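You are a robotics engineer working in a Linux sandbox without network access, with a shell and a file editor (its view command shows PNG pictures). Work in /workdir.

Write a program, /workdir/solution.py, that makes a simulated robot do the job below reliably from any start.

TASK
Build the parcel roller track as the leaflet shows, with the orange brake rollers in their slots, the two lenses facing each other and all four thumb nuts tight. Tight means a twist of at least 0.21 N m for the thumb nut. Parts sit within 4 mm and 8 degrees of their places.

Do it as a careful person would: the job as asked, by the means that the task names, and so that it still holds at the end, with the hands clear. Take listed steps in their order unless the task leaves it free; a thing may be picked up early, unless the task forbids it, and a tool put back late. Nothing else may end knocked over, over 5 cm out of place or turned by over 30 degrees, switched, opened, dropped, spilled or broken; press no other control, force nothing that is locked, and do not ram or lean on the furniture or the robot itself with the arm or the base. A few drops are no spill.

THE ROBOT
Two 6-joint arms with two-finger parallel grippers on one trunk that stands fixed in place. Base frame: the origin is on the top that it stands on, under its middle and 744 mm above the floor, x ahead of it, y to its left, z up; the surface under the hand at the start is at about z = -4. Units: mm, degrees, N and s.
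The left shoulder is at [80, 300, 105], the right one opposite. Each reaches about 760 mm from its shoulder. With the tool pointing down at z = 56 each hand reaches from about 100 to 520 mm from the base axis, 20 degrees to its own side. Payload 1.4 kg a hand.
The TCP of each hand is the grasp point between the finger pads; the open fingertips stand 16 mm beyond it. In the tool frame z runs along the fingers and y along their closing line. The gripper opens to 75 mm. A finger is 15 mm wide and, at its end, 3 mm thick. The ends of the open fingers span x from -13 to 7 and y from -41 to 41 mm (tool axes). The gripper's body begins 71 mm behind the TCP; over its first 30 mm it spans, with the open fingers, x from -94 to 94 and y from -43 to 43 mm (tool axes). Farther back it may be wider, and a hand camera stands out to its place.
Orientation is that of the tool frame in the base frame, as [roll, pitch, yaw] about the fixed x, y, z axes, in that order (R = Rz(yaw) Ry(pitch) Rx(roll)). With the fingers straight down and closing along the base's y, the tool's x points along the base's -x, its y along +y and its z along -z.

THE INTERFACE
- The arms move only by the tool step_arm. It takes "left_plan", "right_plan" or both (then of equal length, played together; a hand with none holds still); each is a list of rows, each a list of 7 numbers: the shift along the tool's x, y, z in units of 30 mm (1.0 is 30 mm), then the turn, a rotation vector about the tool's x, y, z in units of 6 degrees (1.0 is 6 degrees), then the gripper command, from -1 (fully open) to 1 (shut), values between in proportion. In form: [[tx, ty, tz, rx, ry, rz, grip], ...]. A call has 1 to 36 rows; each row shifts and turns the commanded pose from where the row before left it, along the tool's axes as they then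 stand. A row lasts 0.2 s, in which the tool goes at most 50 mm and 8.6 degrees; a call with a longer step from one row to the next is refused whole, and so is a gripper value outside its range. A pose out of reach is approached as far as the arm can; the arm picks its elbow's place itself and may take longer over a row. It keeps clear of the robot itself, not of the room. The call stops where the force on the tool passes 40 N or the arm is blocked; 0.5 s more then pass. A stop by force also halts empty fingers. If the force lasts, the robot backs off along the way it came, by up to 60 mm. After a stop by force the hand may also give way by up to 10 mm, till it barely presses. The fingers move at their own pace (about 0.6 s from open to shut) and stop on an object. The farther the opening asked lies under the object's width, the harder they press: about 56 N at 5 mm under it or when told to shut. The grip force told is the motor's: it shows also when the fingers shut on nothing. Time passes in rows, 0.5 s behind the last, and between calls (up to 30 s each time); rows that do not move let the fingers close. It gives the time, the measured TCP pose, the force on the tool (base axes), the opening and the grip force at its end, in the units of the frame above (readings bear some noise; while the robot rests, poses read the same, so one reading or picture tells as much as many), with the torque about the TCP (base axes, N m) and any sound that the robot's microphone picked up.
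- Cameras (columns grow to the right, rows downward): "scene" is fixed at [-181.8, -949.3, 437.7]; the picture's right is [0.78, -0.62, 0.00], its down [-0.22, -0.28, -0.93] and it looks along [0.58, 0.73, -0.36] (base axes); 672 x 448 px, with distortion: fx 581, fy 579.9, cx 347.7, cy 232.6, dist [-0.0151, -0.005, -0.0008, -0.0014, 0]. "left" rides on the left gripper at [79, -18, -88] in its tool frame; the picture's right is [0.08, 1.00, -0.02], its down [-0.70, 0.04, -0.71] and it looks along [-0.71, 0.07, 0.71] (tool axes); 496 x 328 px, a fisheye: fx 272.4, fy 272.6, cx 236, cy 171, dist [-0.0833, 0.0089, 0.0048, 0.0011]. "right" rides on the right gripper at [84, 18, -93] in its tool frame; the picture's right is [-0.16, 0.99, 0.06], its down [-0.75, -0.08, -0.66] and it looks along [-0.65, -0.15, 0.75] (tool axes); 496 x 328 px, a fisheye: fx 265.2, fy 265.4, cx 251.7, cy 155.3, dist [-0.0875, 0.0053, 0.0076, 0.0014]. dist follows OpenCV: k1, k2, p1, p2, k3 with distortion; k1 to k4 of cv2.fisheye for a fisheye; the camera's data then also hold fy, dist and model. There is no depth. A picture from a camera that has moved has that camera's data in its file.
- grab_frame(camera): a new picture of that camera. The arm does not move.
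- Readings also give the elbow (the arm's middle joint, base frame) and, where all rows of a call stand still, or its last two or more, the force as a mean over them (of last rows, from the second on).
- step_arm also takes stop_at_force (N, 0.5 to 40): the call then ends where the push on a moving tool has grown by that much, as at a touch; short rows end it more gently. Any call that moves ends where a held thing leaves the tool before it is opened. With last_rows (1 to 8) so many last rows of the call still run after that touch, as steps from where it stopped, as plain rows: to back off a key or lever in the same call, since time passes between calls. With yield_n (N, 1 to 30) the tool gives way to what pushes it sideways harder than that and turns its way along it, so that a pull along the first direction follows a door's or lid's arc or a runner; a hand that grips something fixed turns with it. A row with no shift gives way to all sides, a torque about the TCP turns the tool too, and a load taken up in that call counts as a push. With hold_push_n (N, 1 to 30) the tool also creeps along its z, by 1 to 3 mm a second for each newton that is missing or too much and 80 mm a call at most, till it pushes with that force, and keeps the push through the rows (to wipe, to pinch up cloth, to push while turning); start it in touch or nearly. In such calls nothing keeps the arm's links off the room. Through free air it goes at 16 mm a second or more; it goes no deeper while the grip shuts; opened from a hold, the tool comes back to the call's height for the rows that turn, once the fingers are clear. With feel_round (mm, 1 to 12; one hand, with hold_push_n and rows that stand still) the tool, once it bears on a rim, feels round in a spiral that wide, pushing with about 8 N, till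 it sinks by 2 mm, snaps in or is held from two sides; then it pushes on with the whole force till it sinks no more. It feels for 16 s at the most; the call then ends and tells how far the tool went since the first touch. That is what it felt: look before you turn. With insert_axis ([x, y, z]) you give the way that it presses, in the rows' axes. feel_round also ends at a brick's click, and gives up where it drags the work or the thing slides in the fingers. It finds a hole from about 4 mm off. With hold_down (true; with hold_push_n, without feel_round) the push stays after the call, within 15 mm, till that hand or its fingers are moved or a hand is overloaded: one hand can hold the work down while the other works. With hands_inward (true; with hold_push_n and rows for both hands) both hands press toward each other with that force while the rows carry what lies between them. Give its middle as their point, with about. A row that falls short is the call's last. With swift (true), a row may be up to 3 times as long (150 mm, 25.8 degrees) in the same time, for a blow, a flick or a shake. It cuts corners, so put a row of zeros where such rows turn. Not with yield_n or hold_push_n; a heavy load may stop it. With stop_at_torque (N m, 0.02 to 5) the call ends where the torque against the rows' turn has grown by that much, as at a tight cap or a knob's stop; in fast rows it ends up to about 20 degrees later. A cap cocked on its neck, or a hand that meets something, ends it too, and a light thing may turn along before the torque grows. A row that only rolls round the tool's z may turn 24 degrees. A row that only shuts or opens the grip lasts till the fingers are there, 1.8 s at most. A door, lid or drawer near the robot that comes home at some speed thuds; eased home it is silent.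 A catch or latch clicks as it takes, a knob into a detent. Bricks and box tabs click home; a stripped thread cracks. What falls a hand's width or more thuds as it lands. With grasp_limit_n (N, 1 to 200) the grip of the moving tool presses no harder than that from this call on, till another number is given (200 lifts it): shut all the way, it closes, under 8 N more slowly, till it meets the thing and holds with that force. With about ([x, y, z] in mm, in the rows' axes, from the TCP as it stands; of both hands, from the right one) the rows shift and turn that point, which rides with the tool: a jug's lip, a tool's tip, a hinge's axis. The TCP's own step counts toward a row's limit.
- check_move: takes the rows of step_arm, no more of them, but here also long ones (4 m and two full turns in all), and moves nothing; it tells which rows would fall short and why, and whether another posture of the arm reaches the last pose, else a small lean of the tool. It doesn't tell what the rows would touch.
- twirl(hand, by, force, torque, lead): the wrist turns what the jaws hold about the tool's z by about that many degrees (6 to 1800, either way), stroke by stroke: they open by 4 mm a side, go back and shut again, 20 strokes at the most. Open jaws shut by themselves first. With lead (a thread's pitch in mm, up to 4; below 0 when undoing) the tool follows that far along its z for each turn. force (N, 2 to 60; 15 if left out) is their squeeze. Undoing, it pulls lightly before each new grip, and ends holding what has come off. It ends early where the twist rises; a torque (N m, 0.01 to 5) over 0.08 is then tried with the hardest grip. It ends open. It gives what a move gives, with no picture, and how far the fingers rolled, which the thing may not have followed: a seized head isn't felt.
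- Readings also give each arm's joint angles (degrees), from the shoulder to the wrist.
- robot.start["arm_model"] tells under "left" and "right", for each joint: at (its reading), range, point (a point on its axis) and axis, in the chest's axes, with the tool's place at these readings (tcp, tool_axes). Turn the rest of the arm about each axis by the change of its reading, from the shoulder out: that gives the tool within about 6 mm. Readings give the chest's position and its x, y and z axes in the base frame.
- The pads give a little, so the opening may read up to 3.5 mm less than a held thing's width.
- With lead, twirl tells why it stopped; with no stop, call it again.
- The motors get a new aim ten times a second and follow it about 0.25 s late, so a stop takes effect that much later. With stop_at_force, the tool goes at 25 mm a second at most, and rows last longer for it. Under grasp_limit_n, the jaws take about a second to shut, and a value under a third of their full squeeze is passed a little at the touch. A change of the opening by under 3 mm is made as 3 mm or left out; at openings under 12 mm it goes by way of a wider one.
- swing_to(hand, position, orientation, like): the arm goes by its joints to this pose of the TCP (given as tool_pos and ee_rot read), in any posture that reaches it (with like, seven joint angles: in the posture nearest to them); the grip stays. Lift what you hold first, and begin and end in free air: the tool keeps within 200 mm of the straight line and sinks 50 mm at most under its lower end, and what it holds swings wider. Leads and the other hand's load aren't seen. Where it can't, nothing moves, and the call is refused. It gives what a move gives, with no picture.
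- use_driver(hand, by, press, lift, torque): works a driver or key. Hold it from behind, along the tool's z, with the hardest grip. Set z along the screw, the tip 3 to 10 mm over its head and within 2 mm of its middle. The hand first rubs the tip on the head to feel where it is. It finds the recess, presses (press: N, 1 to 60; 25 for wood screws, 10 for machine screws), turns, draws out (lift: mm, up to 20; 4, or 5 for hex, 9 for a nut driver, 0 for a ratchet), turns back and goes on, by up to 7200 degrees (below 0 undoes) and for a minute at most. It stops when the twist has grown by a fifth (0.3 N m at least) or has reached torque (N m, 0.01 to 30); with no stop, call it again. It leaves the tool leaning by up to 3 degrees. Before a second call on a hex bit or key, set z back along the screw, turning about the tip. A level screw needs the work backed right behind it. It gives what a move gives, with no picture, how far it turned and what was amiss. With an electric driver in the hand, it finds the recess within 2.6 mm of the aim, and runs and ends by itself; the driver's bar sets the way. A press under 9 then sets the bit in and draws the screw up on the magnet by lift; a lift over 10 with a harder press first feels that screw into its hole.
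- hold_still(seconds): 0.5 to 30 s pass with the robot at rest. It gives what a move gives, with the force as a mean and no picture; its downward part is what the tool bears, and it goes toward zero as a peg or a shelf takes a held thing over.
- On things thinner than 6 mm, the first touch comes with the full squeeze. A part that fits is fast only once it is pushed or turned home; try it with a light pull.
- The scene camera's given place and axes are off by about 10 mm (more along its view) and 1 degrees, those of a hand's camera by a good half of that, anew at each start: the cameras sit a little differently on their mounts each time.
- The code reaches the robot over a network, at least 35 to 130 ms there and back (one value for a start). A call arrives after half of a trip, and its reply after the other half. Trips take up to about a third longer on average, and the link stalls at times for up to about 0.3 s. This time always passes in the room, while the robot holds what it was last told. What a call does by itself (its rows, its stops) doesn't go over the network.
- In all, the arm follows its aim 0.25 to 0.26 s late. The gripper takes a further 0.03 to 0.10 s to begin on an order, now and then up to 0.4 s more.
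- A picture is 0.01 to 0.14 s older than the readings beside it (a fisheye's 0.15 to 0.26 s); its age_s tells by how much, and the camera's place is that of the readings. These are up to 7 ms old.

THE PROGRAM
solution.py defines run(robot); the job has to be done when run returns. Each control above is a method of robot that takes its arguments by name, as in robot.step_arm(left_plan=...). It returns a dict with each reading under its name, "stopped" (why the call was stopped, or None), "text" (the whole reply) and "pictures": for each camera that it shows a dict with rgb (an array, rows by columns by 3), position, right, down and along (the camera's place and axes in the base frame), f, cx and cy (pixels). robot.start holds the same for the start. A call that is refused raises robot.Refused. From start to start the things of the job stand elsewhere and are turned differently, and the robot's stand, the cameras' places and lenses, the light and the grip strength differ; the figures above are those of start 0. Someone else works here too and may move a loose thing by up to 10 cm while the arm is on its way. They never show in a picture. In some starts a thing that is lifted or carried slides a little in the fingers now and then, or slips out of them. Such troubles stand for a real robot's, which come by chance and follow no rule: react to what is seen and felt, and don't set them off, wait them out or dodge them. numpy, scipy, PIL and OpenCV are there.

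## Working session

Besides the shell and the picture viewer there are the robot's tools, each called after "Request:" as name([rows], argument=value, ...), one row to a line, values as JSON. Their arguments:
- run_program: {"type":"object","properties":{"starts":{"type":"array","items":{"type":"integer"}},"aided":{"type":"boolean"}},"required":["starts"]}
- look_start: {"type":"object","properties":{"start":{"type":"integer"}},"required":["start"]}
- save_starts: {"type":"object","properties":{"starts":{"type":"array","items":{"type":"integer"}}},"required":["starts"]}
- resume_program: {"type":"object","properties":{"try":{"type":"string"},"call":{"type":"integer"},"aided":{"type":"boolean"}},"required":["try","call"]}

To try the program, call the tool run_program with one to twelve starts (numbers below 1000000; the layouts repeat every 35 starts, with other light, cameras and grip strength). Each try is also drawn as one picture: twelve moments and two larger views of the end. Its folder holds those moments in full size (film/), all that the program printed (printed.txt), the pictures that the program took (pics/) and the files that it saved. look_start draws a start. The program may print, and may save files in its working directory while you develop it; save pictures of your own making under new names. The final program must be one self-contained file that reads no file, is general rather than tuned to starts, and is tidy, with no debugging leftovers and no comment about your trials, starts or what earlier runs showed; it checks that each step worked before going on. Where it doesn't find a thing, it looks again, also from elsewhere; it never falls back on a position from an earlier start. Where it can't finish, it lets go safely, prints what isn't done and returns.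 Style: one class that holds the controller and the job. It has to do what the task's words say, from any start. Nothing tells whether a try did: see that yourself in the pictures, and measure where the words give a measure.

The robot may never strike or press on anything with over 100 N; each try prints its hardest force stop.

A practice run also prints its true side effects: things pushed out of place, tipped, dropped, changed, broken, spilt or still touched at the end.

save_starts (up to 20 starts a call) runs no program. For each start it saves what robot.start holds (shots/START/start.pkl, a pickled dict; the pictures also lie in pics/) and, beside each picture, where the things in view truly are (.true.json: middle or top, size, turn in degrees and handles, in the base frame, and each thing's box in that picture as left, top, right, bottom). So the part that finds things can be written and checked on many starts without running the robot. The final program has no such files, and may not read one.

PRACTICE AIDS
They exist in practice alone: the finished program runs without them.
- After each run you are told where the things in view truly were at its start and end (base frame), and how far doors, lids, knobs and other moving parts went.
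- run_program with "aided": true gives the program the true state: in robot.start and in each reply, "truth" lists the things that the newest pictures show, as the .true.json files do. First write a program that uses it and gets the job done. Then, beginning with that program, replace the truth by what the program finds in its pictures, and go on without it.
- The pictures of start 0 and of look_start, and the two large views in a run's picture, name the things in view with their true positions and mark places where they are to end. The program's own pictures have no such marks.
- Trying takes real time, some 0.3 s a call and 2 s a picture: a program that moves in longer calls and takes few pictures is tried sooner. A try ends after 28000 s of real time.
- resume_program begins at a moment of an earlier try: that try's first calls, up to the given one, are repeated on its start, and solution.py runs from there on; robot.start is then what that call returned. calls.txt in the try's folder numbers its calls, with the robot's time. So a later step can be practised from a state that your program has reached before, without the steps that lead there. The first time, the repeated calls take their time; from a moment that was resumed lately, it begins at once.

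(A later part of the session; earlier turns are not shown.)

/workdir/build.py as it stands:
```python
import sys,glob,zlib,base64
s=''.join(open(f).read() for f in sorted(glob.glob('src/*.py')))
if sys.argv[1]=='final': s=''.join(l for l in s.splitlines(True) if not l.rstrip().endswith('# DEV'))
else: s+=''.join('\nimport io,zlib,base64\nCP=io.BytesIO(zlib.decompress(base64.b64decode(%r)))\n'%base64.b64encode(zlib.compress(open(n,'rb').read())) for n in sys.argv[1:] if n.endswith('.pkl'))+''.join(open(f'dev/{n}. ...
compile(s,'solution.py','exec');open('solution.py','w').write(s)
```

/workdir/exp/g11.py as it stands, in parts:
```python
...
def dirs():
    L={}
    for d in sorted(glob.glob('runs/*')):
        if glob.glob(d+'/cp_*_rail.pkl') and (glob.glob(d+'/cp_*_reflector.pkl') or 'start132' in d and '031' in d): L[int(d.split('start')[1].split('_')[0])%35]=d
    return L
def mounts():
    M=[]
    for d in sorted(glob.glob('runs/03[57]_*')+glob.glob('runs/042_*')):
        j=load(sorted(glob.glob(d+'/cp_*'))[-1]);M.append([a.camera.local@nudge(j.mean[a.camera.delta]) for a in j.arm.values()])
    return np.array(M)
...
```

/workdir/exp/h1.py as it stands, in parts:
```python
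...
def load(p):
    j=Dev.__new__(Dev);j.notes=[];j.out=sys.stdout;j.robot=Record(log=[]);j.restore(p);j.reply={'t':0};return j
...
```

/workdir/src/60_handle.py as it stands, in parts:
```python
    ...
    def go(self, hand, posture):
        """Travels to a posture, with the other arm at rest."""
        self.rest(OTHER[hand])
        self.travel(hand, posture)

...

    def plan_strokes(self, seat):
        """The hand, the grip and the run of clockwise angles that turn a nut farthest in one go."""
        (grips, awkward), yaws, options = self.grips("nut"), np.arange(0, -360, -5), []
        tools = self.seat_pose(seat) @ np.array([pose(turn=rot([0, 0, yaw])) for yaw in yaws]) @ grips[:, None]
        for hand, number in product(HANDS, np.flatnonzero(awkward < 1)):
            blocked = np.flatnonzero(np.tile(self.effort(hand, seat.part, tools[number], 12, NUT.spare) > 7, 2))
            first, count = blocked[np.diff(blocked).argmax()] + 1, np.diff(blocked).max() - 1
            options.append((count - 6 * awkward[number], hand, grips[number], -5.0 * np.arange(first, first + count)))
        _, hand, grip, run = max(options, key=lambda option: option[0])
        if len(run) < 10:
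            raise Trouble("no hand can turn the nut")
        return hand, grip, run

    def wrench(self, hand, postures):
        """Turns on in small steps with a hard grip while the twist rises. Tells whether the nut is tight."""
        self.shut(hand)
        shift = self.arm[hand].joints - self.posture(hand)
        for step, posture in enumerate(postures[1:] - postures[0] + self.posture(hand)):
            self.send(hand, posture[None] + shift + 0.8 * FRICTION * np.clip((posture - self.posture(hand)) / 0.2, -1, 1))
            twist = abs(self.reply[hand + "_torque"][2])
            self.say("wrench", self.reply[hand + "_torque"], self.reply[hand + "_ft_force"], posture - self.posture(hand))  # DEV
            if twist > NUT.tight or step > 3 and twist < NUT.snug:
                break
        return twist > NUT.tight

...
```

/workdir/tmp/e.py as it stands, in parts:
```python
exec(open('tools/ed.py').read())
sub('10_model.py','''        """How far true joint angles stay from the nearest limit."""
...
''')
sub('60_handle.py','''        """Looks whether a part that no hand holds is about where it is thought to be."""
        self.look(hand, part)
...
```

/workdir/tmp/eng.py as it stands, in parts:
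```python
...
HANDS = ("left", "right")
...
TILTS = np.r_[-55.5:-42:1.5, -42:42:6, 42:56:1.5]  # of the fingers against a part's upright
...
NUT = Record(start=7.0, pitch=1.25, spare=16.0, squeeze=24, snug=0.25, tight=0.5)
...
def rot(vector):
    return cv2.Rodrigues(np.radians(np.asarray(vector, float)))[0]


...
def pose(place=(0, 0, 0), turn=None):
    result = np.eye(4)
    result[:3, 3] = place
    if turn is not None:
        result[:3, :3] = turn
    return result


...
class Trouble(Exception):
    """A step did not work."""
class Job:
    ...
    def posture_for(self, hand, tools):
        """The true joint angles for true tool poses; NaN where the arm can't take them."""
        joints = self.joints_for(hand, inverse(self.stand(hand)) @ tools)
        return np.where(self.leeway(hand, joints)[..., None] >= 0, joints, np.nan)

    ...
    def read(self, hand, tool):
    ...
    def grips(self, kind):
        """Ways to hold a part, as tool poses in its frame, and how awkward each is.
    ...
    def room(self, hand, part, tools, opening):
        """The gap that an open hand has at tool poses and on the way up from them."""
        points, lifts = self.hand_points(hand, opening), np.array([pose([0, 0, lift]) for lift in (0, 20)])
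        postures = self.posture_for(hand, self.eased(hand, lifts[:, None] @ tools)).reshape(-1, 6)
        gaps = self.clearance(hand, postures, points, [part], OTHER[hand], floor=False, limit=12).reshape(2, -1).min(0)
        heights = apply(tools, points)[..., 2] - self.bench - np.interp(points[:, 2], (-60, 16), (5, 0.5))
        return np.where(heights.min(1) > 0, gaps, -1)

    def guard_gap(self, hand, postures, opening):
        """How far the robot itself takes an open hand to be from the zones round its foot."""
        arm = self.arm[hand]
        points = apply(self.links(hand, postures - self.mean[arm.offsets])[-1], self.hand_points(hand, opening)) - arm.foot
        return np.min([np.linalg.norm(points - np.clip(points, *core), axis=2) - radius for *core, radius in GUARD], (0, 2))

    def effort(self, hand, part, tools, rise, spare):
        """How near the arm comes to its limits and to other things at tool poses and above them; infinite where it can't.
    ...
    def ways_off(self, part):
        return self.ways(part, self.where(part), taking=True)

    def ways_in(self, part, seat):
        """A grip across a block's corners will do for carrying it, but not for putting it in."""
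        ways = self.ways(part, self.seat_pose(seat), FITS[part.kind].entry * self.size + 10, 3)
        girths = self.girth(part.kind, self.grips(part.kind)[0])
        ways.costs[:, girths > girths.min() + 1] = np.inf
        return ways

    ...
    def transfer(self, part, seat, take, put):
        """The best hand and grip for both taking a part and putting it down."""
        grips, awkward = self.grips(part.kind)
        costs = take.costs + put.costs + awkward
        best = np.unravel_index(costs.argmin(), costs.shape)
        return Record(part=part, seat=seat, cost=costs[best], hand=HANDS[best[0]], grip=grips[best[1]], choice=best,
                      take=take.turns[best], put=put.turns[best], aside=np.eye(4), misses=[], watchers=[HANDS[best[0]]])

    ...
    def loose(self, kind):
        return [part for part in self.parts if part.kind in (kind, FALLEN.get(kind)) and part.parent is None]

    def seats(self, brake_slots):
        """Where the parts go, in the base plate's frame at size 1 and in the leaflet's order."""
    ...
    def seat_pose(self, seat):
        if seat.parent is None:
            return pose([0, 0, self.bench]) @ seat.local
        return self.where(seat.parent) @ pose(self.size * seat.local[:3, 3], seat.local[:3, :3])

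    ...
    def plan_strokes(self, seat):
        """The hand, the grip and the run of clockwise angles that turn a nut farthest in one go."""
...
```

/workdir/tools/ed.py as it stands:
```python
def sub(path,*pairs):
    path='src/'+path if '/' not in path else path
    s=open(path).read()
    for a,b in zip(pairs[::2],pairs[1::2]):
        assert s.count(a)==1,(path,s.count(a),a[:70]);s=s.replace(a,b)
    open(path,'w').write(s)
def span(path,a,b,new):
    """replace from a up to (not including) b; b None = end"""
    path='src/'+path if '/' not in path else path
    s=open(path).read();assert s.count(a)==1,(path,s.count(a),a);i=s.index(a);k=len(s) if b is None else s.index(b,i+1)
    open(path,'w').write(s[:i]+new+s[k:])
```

```bash
cd /workdir; cat > exp/g16.py <<'EOF'
exec(open('exp/g11.py').read())
def two(a):
    k,d=a;out=[]
    for cp in sorted(glob.glob(d+f'/cp_*_nut.pkl')):
        j=load(cp);j.snags=[];seats=[s for s in j.steps[4] if s.part and not s.done]
        if not seats: continue
        r=[]
        for m in M[PICK]:
            for arm,mm in zip(j.arm.values(),m): arm.camera.local=mm;j.mean[arm.camera.delta]=0
            try: r.append(5*len(j.plan_strokes(seats[0])[2]))
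            except Trouble: r.append(0)
        if min(r)<130: out.append(f'{k} strokes {j.seat_pose(seats[0])[:2,3].round()} {r}')
    return '\n'.join(out)
if __name__=='__main__':
    M=mounts();o=np.argsort(M[:,:,0,3].mean(1));PICK=o[[0,-2,-1]];M[PICK[1],:,0,3]=92;M[PICK[1],:,2,3]=-80
    t=time.time();print('\n'.join(x for x in par(two,sorted(dirs().items())) if x),time.time()-t)
EOF
OMP_NUM_THREADS=1 timeout 570 python3 exp/g16.py
```

```text
1 strokes [ 142. -185.] [215, 115, 110]
2 strokes [ 138. -182.] [255, 115, 215]
4 strokes [ 206. -275.] [255, 120, 230]
6 strokes [ 188. -147.] [110, 110, 110]
13 strokes [159. 336.] [85, 0, 0]
15 strokes [ 191. -332.] [125, 80, 75]
24 strokes [ 181. -273.] [75, 50, 50]
31 strokes [351. -58.] [115, 115, 115] 78.5976209640503
```

```bash
cd /workdir; cat > exp/g17.py <<'EOF'
exec(open('exp/g11.py').read())
def two(a):
    k,d=a;out=[]
    for cp in sorted(glob.glob(d+f'/cp_*_rail.pkl')+glob.glob(d+f'/cp_*_bar.pkl')):
        j=load(cp);j.snags=[];kind=cp.split('_')[-1][:-4];seats=[s for s in sum(j.steps,[]) if s.kind==kind and not s.done];ps=j.loose(kind)
        if not ps or len(seats)!=2: continue
        r=[]
        for m in M[PICK]:
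            for arm,mm in zip(j.arm.values(),m): arm.camera.local=mm;j.mean[arm.camera.delta]=0
            takes=[j.ways_off(p) for p in ps];puts=[j.ways_in(ps[0],s) for s in seats]
            C=np.minimum([[j.transfer(p,s,t,u).cost for s,u in zip(seats,puts)] for p,t in zip(ps,takes)],99);r.append((round(C[linear_sum_assignment(C**2)].max()),round(min(max((u.costs+j.grips(kind)[1]).min() for u in puts),99))))
        if max(r)[0]>16: out.append(f'{k} {kind} {r}')
    return '\n'.join(out)
if __name__=='__main__':
    M=mounts();o=np.argsort(M[:,:,0,3].mean(1));PICK=o[[-2,-1]];M[PICK[0],:,0,3]=92;M[PICK[0],:,2,3]=-80
    t=time.time();print('\n'.join(x for x in par(two,sorted(dirs().items())) if x),time.time()-t)
EOF
OMP_NUM_THREADS=1 timeout 570 python3 exp/g17.py
```

```text
 175.8861312866211
```

```bash
cd /workdir; cat > exp/g18.py <<'EOF'
exec(open('exp/g11.py').read())
M=mounts();o=np.argsort(M[:,:,0,3].mean(1));PICK=o[[0,15,-2,-1]];M[PICK[2],:,0,3]=92;M[PICK[2],:,2,3]=-80;D=dirs()
for k,xy in((13,(159,336)),(24,(181,-273)),(15,(191,-332))):
  for cp in sorted(glob.glob(D[k]+f'/cp_*_nut.pkl')):
    j=load(cp);j.snags=[];seats=[s for s in j.steps[4] if s.part and not s.done]
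    if not seats or np.abs(j.seat_pose(seats[0])[:2,3]-xy).max()>5: continue
    seat=seats[0];(grips,awk),yaws=j.grips('nut'),np.arange(0,-360,-5)
    tools=j.seat_pose(seat)@np.array([pose(turn=rot([0,0,y])) for y in yaws])@grips[:,None]
    for m in M[PICK]:
        for arm,mm in zip(j.arm.values(),m): arm.camera.local=mm;j.mean[arm.camera.delta]=0
        E={(h,n):j.effort(h,seat.part,tools[n],12,NUT.spare) for h in HANDS for n in np.flatnonzero(awk<3)};o=[]
        for lim in (7,11,16):
            for aw in (1,3):
                c,h,n=max((np.diff(np.flatnonzero(np.tile(e>lim,2))).max()-1,h,n) for (h,n),e in E.items() if awk[n]<aw);o.append(f'{lim}/{aw}: {5*c}{h[0]}{TILTS[n]:.0f}')
        print(k,' | '.join(o))
    h='left' if xy[1]>0 else 'right';n=int(np.flatnonzero(TILTS==0)[0]);q=j.posture_for(h,tools[n]);ok=np.isfinite(q[:,0]);print(np.array([q[ok,5],E[h,n][ok],j.room(h,seat.part,tools[n][ok],43),j.guard_gap(h,q[ok],43)])[:,::3].round())
EOF
OMP_NUM_THREADS=1 timeout 570 python3 exp/g18.py; grep -h "== strokes" runs/042_start188/say.txt runs/037_start153/say.txt
```

```text
13 7/1: 85l18 | 7/3: 85l18 | 11/1: 95l18 | 11/3: 125l30 | 16/1: 100l18 | 16/3: 135l30
13 7/1: 40l18 | 7/3: 45l30 | 11/1: 50l18 | 11/3: 60l30 | 16/1: 55l18 | 16/3: 75l30
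13 7/1: 40l18 | 7/3: 40l30 | 11/1: 50l18 | 11/3: 50l30 | 16/1: 55l18 | 16/3: 60l30
13 7/1: 40l18 | 7/3: 40l30 | 11/1: 45l18 | 11/3: 50l30 | 16/1: 50l18 | 16/3: 60l30
[[  85.  100. -111.  -94.  -80.  -66.  -54.  -42.  -31.  -20.   -9.    2.   13.   24.   35.   46.   58.   71.]
 [  inf   inf   inf   inf   inf   52.   inf   inf    5.   16.   inf   inf   inf   inf   11.   21.   inf   inf]
 [ -15.  -17.  -17.  -15.  -12.    1.   -3.   -1.    6.    2.  -17.  -28.  -28.  -12.    2.    2.   -0.   -7.]
 [ -19.  -19.  -22.  -23.  -17.   -5.   -1.    4.   13.    4.  -10.  -13.  -14.   -4.    8.    2.    0.  -10.]]
24 7/1: 80r18 | 7/3: 80r18 | 11/1: 95r6 | 11/3: 95r6 | 16/1: 95r6 | 16/3: 95r24
24 7/1: 80r18 | 7/3: 80r18 | 11/1: 95r6 | 11/3: 95r6 | 16/1: 95r6 | 16/3: 95r24
24 7/1: 50r6 | 7/3: 50r6 | 11/1: 80r6 | 11/3: 80r6 | 16/1: 80r6 | 16/3: 80r6
24 7/1: 50r6 | 7/3: 50r6 | 11/1: 75r6 | 11/3: 75r6 | 16/1: 75r6 | 16/3: 75r6
[[  91.  107. -107.  -91.  -77.  -64.  -51.  -39.  -28.  -17.   -6.    5.   16.   28.   39.   51.   63.   77.]
 [  inf   inf   inf   inf   inf    5.    3.    2.   inf   inf   inf   inf    7.    7.    7.    7.    5.   20.]
 [   0.   -2.   -4.   -2.   -2.    8.   12.    9.   -1.  -20.  -20.  -16.    0.    1.    1.    1.    5.    3.]
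 [  -3.   -3.   -6.   -5.    4.   14.   17.   24.   13.    6.    7.   12.   27.   31.   24.   20.   15.    4.]]
15 7/1: 125r12 | 7/3: 125r12 | 11/1: 200r18 | 11/3: 200r18 | 16/1: 205r18 | 16/3: 205r24
15 7/1: 125r12 | 7/3: 125r12 | 11/1: 200r18 | 11/3: 200r18 | 16/1: 205r18 | 16/3: 205r24
15 7/1: 80r18 | 7/3: 80r18 | 11/1: 95r-6 | 11/3: 95r-6 | 16/1: 100r-6 | 16/3: 100r-6
15 7/1: 75r18 | 7/3: 75r18 | 11/1: 95r-6 | 11/3: 95r-6 | 16/1: 100r-6 | 16/3: 100r-6
[[  64.   77.   92.  108. -100.  -85.  -71.  -58.  -46.  -34.  -23.  -12.   -1.   10.   21.   32.   44.   56.]
 [   3.    9.   18.   inf   36.   15.    4.    3.    3.    6.   inf   inf   inf   inf    4.    4.    2.    2.]
 [   9.    4.    3.    1.    1.    5.    8.    9.    5.    2.  -12.  -21.  -21.  -10.    3.    3.    8.   10.]
 [  23.   11.    5.    6.   -1.    6.   18.   22.   28.   18.    6.    6.    7.   19.   38.   37.   31.   28.]]
576 == strokes left [ 0.  0. -1.] [-220. -455.]
711 == strokes left [-0.1   0.   -0.99] [-140. -385.]
842 == strokes left [ 0.  0. -1.] [-200. -430.]
974 == strokes left [-0.31  0.   -0.95] [-190. -250.]
1164 == strokes left [ 0.  0. -1.] [-220. -455.]
1295 == strokes left [-0.1   0.   -0.99] [-140. -385.]
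1478 == strokes left [ 0.  0. -1.] [-200. -430.]
1610 == strokes left [-0.31  0.   -0.95] [-175. -280.]
```

```bash
cd /workdir; python3 - <<'EOF'
exec(open('tools/ed.py').read())
if 'for limit, least in' not in open('src/60_handle.py').read():
  span('60_handle.py','    def plan_strokes(self, seat):','    def wrench(',
'''    def plan_strokes(self, seat):
        """The hand, the grip and the run of clockwise angles that turn a nut farthest in one go.

        In a narrow place it makes do with less room and shorter strokes.
        """
        (grips, awkward), yaws = self.grips("nut"), np.arange(0, -360, -5)
        tools = self.seat_pose(seat) @ np.array([pose(turn=rot([0, 0, yaw])) for yaw in yaws]) @ grips[:, None]
        for limit, least in ((7, 12), (11, 9), (20, 5)):
            options = []
            for hand, number in product(HANDS, np.flatnonzero(awkward < 1)):
                blocked = np.flatnonzero(np.tile(self.effort(hand, seat.part, tools[number], 12, NUT.spare) > limit, 2))
                first, count = blocked[np.diff(blocked).argmax()] + 1, np.diff(blocked).max() - 1
                options.append((count - 4 * awkward[number] * min(count / 24, 1.5), hand, grips[number], first, count))
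            _, hand, grip, first, count = max(options, key=lambda option: option[0])
            if count >= least:
                return hand, grip, -5.0 * np.arange(first, first + count)
        raise Trouble("no hand can turn the nut")

''')
  sub('60_handle.py','(count - 4 * awkward[number] * min(count / 24, 1.5), hand','(count * (1 - awkward[number] / 8), hand')
EOF
sed -n '/def plan_strokes/,/def wrench/p' src/60_handle.py; OMP_NUM_THREADS=1 timeout 570 python3 exp/g16.py
```

```text
    def plan_strokes(self, seat):
        """The hand, the grip and the run of clockwise angles that turn a nut farthest in one go.

        In a narrow place it makes do with less room and shorter strokes.
        """
        (grips, awkward), yaws = self.grips("nut"), np.arange(0, -360, -5)
        tools = self.seat_pose(seat) @ np.array([pose(turn=rot([0, 0, yaw])) for yaw in yaws]) @ grips[:, None]
        for limit, least in ((7, 12), (11, 9), (20, 5)):
            options = []
            for hand, number in product(HANDS, np.flatnonzero(awkward < 1)):
                blocked = np.flatnonzero(np.tile(self.effort(hand, seat.part, tools[number], 12, NUT.spare) > limit, 2))
                first, count = blocked[np.diff(blocked).argmax()] + 1, np.diff(blocked).max() - 1
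                options.append((count * (1 - awkward[number] / 8), hand, grips[number], first, count))
            _, hand, grip, first, count = max(options, key=lambda option: option[0])
            if count >= least:
                return hand, grip, -5.0 * np.arange(first, first + count)
        raise Trouble("no hand can turn the nut")

    def wrench(self, hand, postures):
1 strokes [ 142. -185.] [215, 115, 110]
2 strokes [ 138. -182.] [255, 115, 215]
4 strokes [ 206. -275.] [255, 120, 230]
6 strokes [ 188. -147.] [115, 115, 115]
13 strokes [159. 336.] [85, 50, 45]
15 strokes [ 191. -332.] [125, 80, 75]
24 strokes [ 181. -273.] [80, 80, 75]
31 strokes [351. -58.] [115, 115, 115] 78.86628222465515
```

Request:
save_starts(starts=[363,398,433,468,503,538,374,409,444,479,372,407,442,477])

```text
shots/363: start.pkl, pics/000_scene.true.json, pics/000_right.true.json, pics/000_left.true.json
shots/398: start.pkl, pics/000_scene.true.json, pics/000_right.true.json, pics/000_left.true.json
shots/433: start.pkl, pics/000_scene.true.json, pics/000_right.true.json, pics/000_left.true.json
shots/468: start.pkl, pics/000_scene.true.json, pics/000_right.true.json, pics/000_left.true.json
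shots/503: start.pkl, pics/000_scene.true.json, pics/000_right.true.json, pics/000_left.true.json
shots/538: start.pkl, pics/000_scene.true.json, pics/000_right.true.json, pics/000_left.true.json
shots/374: start.pkl, pics/000_scene.true.json, pics/000_right.true.json, pics/000_left.true.json
shots/409: start.pkl, pics/000_scene.true.json, pics/000_right.true.json, pics/000_left.true.json
shots/444: start.pkl, pics/000_scene.true.json, pics/000_right.true.json, pics/000_left.true.json
shots/479: start.pkl, pics/000_scene.true.json, pics/000_right.true.json, pics/000_left.true.json
shots/372: start.pkl, pics/000_scene.true.json, pics/000_right.true.json, pics/000_left.true.json
shots/407: start.pkl, pics/000_scene.true.json, pics/000_right.true.json, pics/000_left.true.json
shots/442: start.pkl, pics/000_scene.true.json, pics/000_right.true.json, pics/000_left.true.json
shots/477: start.pkl, pics/000_scene.true.json, pics/000_right.true.json, pics/000_left.true.json
```

```bash
cd /workdir; rm -rf tmp/src_v8; cp -r src tmp/src_v8; python3 build.py full; python3 - <<'EOF'
import pickle,numpy as np
from scipy.spatial.transform import Rotation
for n in [363, 398, 433, 468, 503, 538, 374, 409, 444, 479, 372, 407, 442, 477]:
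    s=pickle.load(open(f'shots/{n}/start.pkl','rb'))
    print(n,n%35,[(Rotation.from_euler('xyz',s[h+'_ee_rot'],degrees=True).as_matrix().T@(np.array(s['pictures'][h]['position'])-s[h+'_tool_pos'])).round().tolist() for h in('left','right')])
EOF
```

```text
363 13 [[82.0, -14.0, -92.0], [73.0, 9.0, -86.0]]
398 13 [[78.0, -15.0, -93.0], [73.0, 14.0, -87.0]]
433 13 [[71.0, -17.0, -84.0], [73.0, 18.0, -87.0]]
468 13 [[87.0, -12.0, -93.0], [83.0, 19.0, -90.0]]
503 13 [[83.0, -17.0, -91.0], [84.0, 20.0, -92.0]]
538 13 [[80.0, -17.0, -88.0], [75.0, 16.0, -88.0]]
374 24 [[73.0, -9.0, -87.0], [73.0, 15.0, -87.0]]
409 24 [[79.0, -12.0, -91.0], [81.0, 20.0, -91.0]]
444 24 [[79.0, -11.0, -92.0], [80.0, 14.0, -91.0]]
479 24 [[79.0, -18.0, -89.0], [81.0, 10.0, -90.0]]
372 22 [[82.0, -11.0, -88.0], [75.0, 12.0, -86.0]]
407 22 [[78.0, -19.0, -93.0], [78.0, 11.0, -87.0]]
442 22 [[79.0, -13.0, -88.0], [80.0, 21.0, -87.0]]
477 22 [[79.0, -14.0, -89.0], [83.0, 12.0, -88.0]]
```

Request:
run_program(starts=[468,503,409,372,226,261,209,202])

```text
start 468: the program ran to its end; ended at 3583 s after 2033 calls; force stops 0; side effects: none; picture: runs/045_start468/film.png
truly, at the start (base frame, mm): track base middle [233.0, 183.0, 31.0], turned -89.0 degrees; slotted rail middle [411.0, 403.0, 8.0], turned -94.0 degrees; guide bar middle [474.0, 455.0, 1.0], turned -99.0 degrees; slotted rail middle [440.0, -54.0, 8.0], turned -84.0 degrees; guide bar middle [491.0, -49.0, 1.0], turned -89.0 degrees; roller middle [228.0, 616.0, 11.0], turned -118.0 degrees; roller middle [329.0, -255.0, 11.0], turned -89.0 degrees; roller middle [174.0, 513.0, 11.0], turned -118.0 degrees; roller middle [326.0, -81.0, 11.0], turned -89.0 degrees; brake roller middle [147.0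, 461.0, 11.0], turned -118.0 degrees; roller middle [328.0, -197.0, 11.0], turned -89.0 degrees; brake roller middle [201.0, 564.0, 11.0], turned -118.0 degrees; roller middle [327.0, -139.0, 11.0], turned -89.0 degrees; end stop middle [215.0, -343.0, 34.0], turned 75.0 degrees; light sensor middle [329.0, 633.0, 16.0], turned 41.0 degrees; reflector middle [193.0, 707.0, 16.0], turned 68.0 degrees
truly, at the end (base frame, mm): track base middle [233.0, 183.0, 31.0], turned -89.0 degrees; slotted rail middle [162.0, 183.0, 21.0], turned 91.0 degrees; guide bar middle [302.0, 184.0, 48.0], turned 91.0 degrees; slotted rail middle [302.0, 185.0, 21.0], turned -89.0 degrees; guide bar middle [163.0, 182.0, 48.0], turned -90.0 degrees; roller middle [233.0, 310.0, 29.0], turned -89.0 degrees; roller middle [234.0, 57.0, 29.0], turned -89.0 degrees; roller middle [230.0, 275.0, 29.0], turned -89.0 degrees; roller middle [231.0, 238.0, 29.0], turned -89.0 degrees; brake roller middle [232.0, 94.0, 29.0], turned -89.0 degrees; roller middle [234.0, 202.0, 29.0], turned -89.0 degrees; brake roller middle [232.0, 165.0, 29.0], turned 91.0 degrees; roller middle [234.0, 129.0, 29.0], turned -89.0 degrees; end stop middle [235.0, -4.0, 41.0], turned 91.0 degrees; light sensor middle [161.0, 368.0, 57.0], turned -89.0 degrees; reflector middle [299.0, 370.0, 57.0], turned -89.0 degrees
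Mishap: the roller doesn't go in
Mishap: the roller was set down, to be sought afresh
The track is built.

start 503: the program ran to its end; ended at 2810 s after 1520 calls; force stops 0; side effects: none; picture: runs/045_start503/film.png
truly, at the start (base frame, mm): track base middle [233.0, 183.0, 31.0], turned -89.0 degrees; slotted rail middle [411.0, 403.0, 8.0], turned -94.0 degrees; guide bar middle [474.0, 455.0, 1.0], turned -99.0 degrees; slotted rail middle [440.0, -54.0, 8.0], turned -84.0 degrees; guide bar middle [491.0, -49.0, 1.0], turned -89.0 degrees; roller middle [228.0, 616.0, 11.0], turned -118.0 degrees; roller middle [329.0, -255.0, 11.0], turned -89.0 degrees; roller middle [174.0, 513.0, 11.0], turned -118.0 degrees; roller middle [326.0, -81.0, 11.0], turned -89.0 degrees; brake roller middle [147.0, 461.0, 11.0], turned -118.0 degrees; roller middle [328.0, -197.0, 11.0], turned -89.0 degrees; brake roller middle [201.0, 564.0, 11.0], turned -118.0 degrees; roller middle [327.0, -139.0, 11.0], turned -89.0 degrees; end stop middle [215.0, -343.0, 34.0], turned 75.0 degrees; light sensor middle [329.0, 633.0, 16.0], turned 41.0 degrees; reflector middle [193.0, 707.0, 16.0], turned 68.0 degrees
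truly, at the end (base frame, mm): track base middle [233.0, 183.0, 31.0], turned -89.0 degrees; slotted rail middle [162.0, 183.0, 21.0], turned 91.0 degrees; guide bar middle [301.0, 184.0, 50.0], turned 91.0 degrees; slotted rail middle [302.0, 184.0, 21.0], turned -89.0 degrees; guide bar middle [162.0, 182.0, 48.0], turned -89.0 degrees; roller middle [229.0, 310.0, 29.0], turned 91.0 degrees; roller middle [236.0, 57.0, 29.0], turned -90.0 degrees; roller middle [229.0, 275.0, 29.0], turned -90.0 degrees; roller middle [230.0, 238.0, 29.0], turned -89.0 degrees; brake roller middle [230.0, 166.0, 29.0], turned -90.0 degrees; roller middle [232.0, 201.0, 29.0], turned -90.0 degrees; brake roller middle [233.0, 94.0, 29.0], turned -90.0 degrees; roller middle [234.0, 129.0, 29.0], turned -90.0 degrees; end stop middle [234.0, -3.0, 41.0], turned 91.0 degrees; light sensor middle [161.0, 368.0, 57.0], turned -90.0 degrees; reflector middle [300.0, 370.0, 57.0], turned -89.0 degrees
The track is built.

start 409: the program ran to its end; ended at 2517 s after 1221 calls; force stops 0; side effects: none; picture: runs/045_start409/film.png
truly, at the start (base frame, mm): track base middle [284.0, -123.0, 37.0], turned -101.0 degrees; slotted rail middle [440.0, 16.0, 12.0], turned -102.0 degrees; guide bar middle [486.0, 56.0, 5.0], turned -102.0 degrees; slotted rail middle [391.0, -384.0, 12.0], turned -100.0 degrees; guide bar middle [433.0, -383.0, 5.0], turned -100.0 degrees; roller middle [320.0, 347.0, 15.0], turned -79.0 degrees; roller middle [204.0, -549.0, 15.0], turned -101.0 degrees; roller middle [343.0, 226.0, 15.0], turned -79.0 degrees; roller middle [238.0, -369.0, 15.0], turned -101.0 degrees; brake roller middle [354.0, 166.0, 15.0], turned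 -79.0 degrees; roller middle [216.0, -489.0, 15.0], turned -101.0 degrees; brake roller middle [332.0, 287.0, 15.0], turned -79.0 degrees; roller middle [227.0, -429.0, 15.0], turned -101.0 degrees; end stop middle [139.0, -588.0, 40.0], turned 98.0 degrees; light sensor middle [463.0, 261.0, 21.0], turned -153.0 degrees; reflector middle [173.0, 145.0, 21.0], turned -124.0 degrees
truly, at the end (base frame, mm): track base middle [284.0, -123.0, 37.0], turned -101.0 degrees; slotted rail middle [355.0, -136.0, 26.0], turned -101.0 degrees; guide bar middle [212.0, -110.0, 54.0], turned -100.0 degrees; slotted rail middle [212.0, -110.0, 26.0], turned 79.0 degrees; guide bar middle [356.0, -135.0, 54.0], turned -101.0 degrees; roller middle [309.0, 8.0, 34.0], turned -100.0 degrees; roller middle [271.0, -178.0, 34.0], turned -101.0 degrees; roller middle [303.0, -29.0, 34.0], turned -101.0 degrees; roller middle [289.0, -105.0, 34.0], turned -101.0 degrees; brake roller middle [264.0, -216.0, 34.0], turned -100.0 degrees; roller middle [257.0, -254.0, 34.0], turned -101.0 degrees; brake roller middle [279.0, -141.0, 34.0], turned -101.0 degrees; roller middle [296.0, -68.0, 34.0], turned -101.0 degrees; end stop middle [248.0, -316.0, 48.0], turned -100.0 degrees; light sensor middle [248.0, 83.0, 64.0], turned -100.0 degrees; reflector middle [392.0, 56.0, 64.0], turned -101.0 degrees
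The track is built.

start 372: the program ran to its end; ended at 3858 s after 1958 calls; force stops 0; side effects: none; picture: runs/045_start372/film.png
truly, at the start (base frame, mm): track base middle [357.0, -29.0, 33.0], turned -95.0 degrees; slotted rail middle [497.0, 208.0, 9.0], turned -88.0 degrees; guide bar middle [554.0, 160.0, 2.0], turned -95.0 degrees; slotted rail middle [467.0, -300.0, 9.0], turned -94.0 degrees; guide bar middle [516.0, -274.0, 2.0], turned -96.0 degrees; roller middle [385.0, 391.0, 12.0], turned -97.0 degrees; roller middle [292.0, -450.0, 11.0], turned -86.0 degrees; roller middle [371.0, 274.0, 12.0], turned -97.0 degrees; roller middle [280.0, -273.0, 11.0], turned -86.0 degrees; brake roller middle [364.0, 215.0, 12.0], turned -97.0 degrees; roller middle [288.0, -391.0, 11.0], turned -86.0 degrees; brake roller middle [378.0, 332.0, 12.0], turned -97.0 degrees; roller middle [284.0, -332.0, 11.0], turned -86.0 degrees; end stop middle [194.0, -524.0, 36.0], turned 19.0 degrees; light sensor middle [188.0, 231.0, 17.0], turned -48.0 degrees; thumb nut middle [290.0, 494.0, -1.0], turned 15.0 degrees
truly, at the end (base frame, mm): track base middle [357.0, -29.0, 33.0], turned -95.0 degrees; slotted rail middle [286.0, -22.0, 22.0], turned 85.0 degrees; guide bar middle [286.0, -23.0, 49.0], turned -96.0 degrees; slotted rail middle [427.0, -35.0, 22.0], turned -95.0 degrees; guide bar middle [427.0, -37.0, 49.0], turned -95.0 degrees; roller middle [369.0, 99.0, 30.0], turned -95.0 degrees; roller middle [349.0, -119.0, 30.0], turned -95.0 degrees; roller middle [364.0, 63.0, 30.0], turned -95.0 degrees; roller middle [358.0, -10.0, 30.0], turned -95.0 degrees; brake roller middle [351.0, -83.0, 30.0], turned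 -95.0 degrees; roller middle [355.0, -46.0, 30.0], turned -95.0 degrees; brake roller middle [342.0, -155.0, 30.0], turned -96.0 degrees; roller middle [360.0, 27.0, 30.0], turned -95.0 degrees; end stop middle [194.0, -524.0, 36.0], turned 19.0 degrees; light sensor middle [188.0, 231.0, 17.0], turned -48.0 degrees; reflector middle [730.0, 125.0, 17.0], turned -43.0 degrees
Mishap: the nut isn't where it should be
Mishap: the nut isn't gripped squarely
Mishap: the nut can't be taken from where it lies
Mishap: the nut isn't gripped squarely
Mishap: the nut can't be taken from where it lies
Mishap: the nut can't be taken from where it lies
Mishap: the nut can't be taken from where it lies
Mishap: the nut isn't where it should be
Mishap: the nut can't be taken from where it lies
Mishap: the nut can't be taken from where it lies
Mishap: the nut isn't where it should be
Mishap: the nut can't be taken from where it lies
Mishap: the nut isn't where it should be
Not done: nut, reflector, sensor, stop

start 226: the program ran to its end; ended at 2632 s after 1444 calls; force stops 0; side effects: none; picture: runs/045_start226/film.png
truly, at the start (base frame, mm): track base middle [254.0, 31.0, 41.0], turned -86.0 degrees; slotted rail middle [378.0, 302.0, 16.0], turned -83.0 degrees; guide bar middle [421.0, 265.0, 9.0], turned -84.0 degrees; slotted rail middle [404.0, -140.0, 16.0], turned 92.0 degrees; guide bar middle [466.0, -163.0, 9.0], turned -84.0 degrees; roller middle [223.0, 498.0, 19.0], turned -94.0 degrees; roller middle [293.0, -399.0, 19.0], turned -84.0 degrees; roller middle [215.0, 377.0, 19.0], turned -94.0 degrees; roller middle [274.0, -218.0, 19.0], turned -84.0 degrees; brake roller middle [211.0, 316.0, 19.0], turned -94.0 degrees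; roller middle [287.0, -339.0, 19.0], turned -84.0 degrees; brake roller middle [219.0, 438.0, 19.0], turned -94.0 degrees; roller middle [280.0, -278.0, 19.0], turned -84.0 degrees; end stop middle [262.0, -480.0, 44.0], turned 118.0 degrees; light sensor middle [471.0, 514.0, 25.0], turned 126.0 degrees; reflector middle [-19.0, 276.0, 25.0], turned 19.0 degrees
truly, at the end (base frame, mm): track base middle [254.0, 30.0, 41.0], turned -86.0 degrees; slotted rail middle [326.0, 36.0, 30.0], turned 94.0 degrees; guide bar middle [325.0, 36.0, 58.0], turned -86.0 degrees; slotted rail middle [181.0, 24.0, 30.0], turned 94.0 degrees; guide bar middle [181.0, 24.0, 58.0], turned -86.0 degrees; roller middle [255.0, -27.0, 38.0], turned -86.0 degrees; roller middle [247.0, 86.0, 38.0], turned -86.0 degrees; brake roller middle [258.0, -65.0, 38.0], turned 94.0 degrees; roller middle [261.0, -103.0, 38.0], turned -85.0 degrees; brake roller middle [253.0, 11.0, 38.0], turned -86.0 degrees; roller middle [250.0, 49.0, 38.0], turned -86.0 degrees; end stop middle [269.0, -165.0, 51.0], turned 94.0 degrees; reflector middle [311.0, 229.0, 68.0], turned -86.0 degrees; thumb nut middle [314.0, 199.0, 77.0], turned 6.0 degrees; thumb nut middle [194.0, -138.0, 77.0], turned -5.0 degrees; thumb nut middle [338.0, -127.0, 77.0], turned 23.0 degrees
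Mishap: a nut doesn't get tight
The track is built.

start 261: the program ran to its end; ended at 4753 s after 2586 calls; force stops 0; side effects: none; picture: runs/045_start261/film.png
truly, at the start (base frame, mm): track base middle [254.0, 31.0, 41.0], turned -86.0 degrees; slotted rail middle [378.0, 302.0, 16.0], turned -83.0 degrees; guide bar middle [421.0, 265.0, 9.0], turned -84.0 degrees; slotted rail middle [404.0, -140.0, 16.0], turned 92.0 degrees; guide bar middle [466.0, -163.0, 9.0], turned -84.0 degrees; roller middle [223.0, 498.0, 19.0], turned -94.0 degrees; roller middle [293.0, -399.0, 19.0], turned -84.0 degrees; roller middle [215.0, 377.0, 19.0], turned -94.0 degrees; roller middle [274.0, -218.0, 19.0], turned -84.0 degrees; brake roller middle [211.0, 316.0, 19.0], turned -94.0 degrees; roller middle [287.0, -339.0, 19.0], turned -84.0 degrees; brake roller middle [219.0, 438.0, 19.0], turned -94.0 degrees; roller middle [280.0, -278.0, 19.0], turned -84.0 degrees; end stop middle [262.0, -480.0, 44.0], turned 118.0 degrees; light sensor middle [471.0, 514.0, 25.0], turned 126.0 degrees; reflector middle [-19.0, 276.0, 25.0], turned 19.0 degrees
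truly, at the end (base frame, mm): track base middle [254.0, 30.0, 41.0], turned -86.0 degrees; slotted rail middle [326.0, 37.0, 30.0], turned 94.0 degrees; guide bar middle [326.0, 36.0, 58.0], turned -86.0 degrees; slotted rail middle [181.0, 26.0, 30.0], turned 94.0 degrees; guide bar middle [181.0, 24.0, 58.0], turned -86.0 degrees; roller middle [246.0, 164.0, 38.0], turned -86.0 degrees; roller middle [252.0, 88.0, 38.0], turned -86.0 degrees; roller middle [253.0, 50.0, 38.0], turned -86.0 degrees; roller middle [266.0, -101.0, 38.0], turned -86.0 degrees; roller middle [249.0, 125.0, 38.0], turned -86.0 degrees; end stop middle [262.0, -480.0, 44.0], turned 118.0 degrees; light sensor middle [471.0, 514.0, 25.0], turned 126.0 degrees; reflector middle [513.0, 432.0, 11.0], turned 59.0 degrees; thumb nut middle [314.0, 199.0, 77.0], turned 6.0 degrees; thumb nut middle [194.0, -138.0, 77.0], turned -2.0 degrees; roller rest middle [217.0, 406.0, 4.0], turned -94.0 degrees
Mishap: the nut isn't where it should be
Mishap: the reflector isn't where it should be
Mishap: the reflector isn't where it should be
Mishap: the reflector isn't where it should be
Mishap: the reflector isn't gripped squarely
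Mishap: the reflector isn't where it should be
Mishap: the reflector isn't where it should be
Mishap: the reflector isn't gripped squarely
Mishap: the reflector isn't gripped squarely
Mishap: the reflector isn't where it should be
Mishap: the reflector isn't where it should be
Mishap: the reflector isn't where it should be
Mishap: the reflector isn't where it should be
Not done: reflector, sensor, stop

start 209: the program ran to its end; ended at 2471 s after 1198 calls; force stops 0; side effects: none; picture: runs/045_start209/film.png
truly, at the start (base frame, mm): track base middle [249.0, -4.0, 35.0], turned -87.0 degrees; slotted rail middle [413.0, 227.0, 13.0], turned -82.0 degrees; guide bar middle [504.0, 201.0, 7.0], turned -101.0 degrees; slotted rail middle [481.0, -194.0, 13.0], turned -75.0 degrees; guide bar middle [527.0, -166.0, 7.0], turned -80.0 degrees; roller middle [218.0, 469.0, 16.0], turned -60.0 degrees; roller middle [354.0, -384.0, 16.0], turned -90.0 degrees; roller middle [271.0, 375.0, 16.0], turned -60.0 degrees; roller middle [355.0, -222.0, 16.0], turned -90.0 degrees; brake roller middle [298.0, 328.0, 16.0], turned -60.0 degrees; roller middle [355.0, -330.0, 16.0], turned -90.0 degrees; brake roller middle [244.0, 422.0, 16.0], turned -60.0 degrees; roller middle [355.0, -276.0, 16.0], turned -90.0 degrees; end stop middle [185.0, -341.0, 38.0], turned 96.0 degrees; light sensor middle [60.0, 453.0, 21.0], turned -157.0 degrees; reflector middle [497.0, 455.0, 21.0], turned 91.0 degrees
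truly, at the end (base frame, mm): track base middle [249.0, -4.0, 35.0], turned -87.0 degrees; slotted rail middle [185.0, -8.0, 25.0], turned -87.0 degrees; guide bar middle [186.0, -8.0, 50.0], turned 93.0 degrees; slotted rail middle [313.0, -1.0, 25.0], turned -87.0 degrees; guide bar middle [314.0, -1.0, 50.0], turned 93.0 degrees; roller middle [246.0, 79.0, 32.0], turned -87.0 degrees; roller middle [251.0, -54.0, 32.0], turned -87.0 degrees; roller middle [245.0, 112.0, 32.0], turned -87.0 degrees; roller middle [250.0, 13.0, 32.0], turned -87.0 degrees; brake roller middle [252.0, -21.0, 32.0], turned -87.0 degrees; roller middle [248.0, 46.0, 32.0], turned -87.0 degrees; brake roller middle [255.0, -88.0, 32.0], turned -87.0 degrees; roller middle [257.0, -122.0, 32.0], turned -87.0 degrees; end stop middle [258.0, -176.0, 44.0], turned 93.0 degrees; light sensor middle [176.0, 165.0, 59.0], turned -86.0 degrees; reflector middle [304.0, 171.0, 59.0], turned -90.0 degrees
The track is built.

start 202: the program ran to its end; ended at 2774 s after 1332 calls; force stops 0; side effects: none; picture: runs/045_start202/film.png
truly, at the start (base frame, mm): track base middle [292.0, 161.0, 31.0], turned -77.0 degrees; slotted rail middle [414.0, 392.0, 7.0], turned -84.0 degrees; guide bar middle [468.0, 360.0, 1.0], turned -80.0 degrees; slotted rail middle [473.0, -74.0, 7.0], turned -74.0 degrees; guide bar middle [525.0, -46.0, 1.0], turned -69.0 degrees; roller middle [240.0, 596.0, 10.0], turned -73.0 degrees; roller middle [354.0, -259.0, 10.0], turned -77.0 degrees; roller middle [274.0, 486.0, 10.0], turned -73.0 degrees; roller middle [316.0, -91.0, 10.0], turned -77.0 degrees; brake roller middle [290.0, 431.0, 10.0], turned -73.0 degrees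; roller middle [341.0, -203.0, 10.0], turned -77.0 degrees; brake roller middle [257.0, 541.0, 10.0], turned -73.0 degrees; roller middle [329.0, -147.0, 10.0], turned -77.0 degrees; end stop middle [384.0, -348.0, 34.0], turned 95.0 degrees; light sensor middle [503.0, 605.0, 15.0], turned 21.0 degrees; reflector middle [408.0, 670.0, 15.0], turned -57.0 degrees
truly, at the end (base frame, mm): track base middle [292.0, 161.0, 31.0], turned -77.0 degrees; slotted rail middle [358.0, 177.0, 20.0], turned 103.0 degrees; guide bar middle [358.0, 176.0, 47.0], turned 103.0 degrees; slotted rail middle [225.0, 145.0, 20.0], turned -77.0 degrees; guide bar middle [226.0, 144.0, 47.0], turned -77.0 degrees; roller middle [273.0, 248.0, 28.0], turned -77.0 degrees; roller middle [320.0, 39.0, 28.0], turned -77.0 degrees; roller middle [288.0, 179.0, 28.0], turned -77.0 degrees; roller middle [264.0, 283.0, 28.0], turned -76.0 degrees; brake roller middle [297.0, 144.0, 28.0], turned -77.0 degrees; roller middle [305.0, 110.0, 28.0], turned -77.0 degrees; brake roller middle [314.0, 75.0, 28.0], turned -77.0 degrees; roller middle [278.0, 212.0, 28.0], turned 103.0 degrees; end stop middle [334.0, -18.0, 41.0], turned 104.0 degrees; light sensor middle [184.0, 324.0, 56.0], turned -77.0 degrees; reflector middle [317.0, 355.0, 56.0], turned -76.0 degrees
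Mishap: the nut can't be taken from where it lies
Mishap: the nut can't be taken from where it lies
Mishap: the nut can't be taken from where it lies
Mishap: the right arm was stopped on its way
Mishap: the right arm was stopped on its way
The track is built.
```

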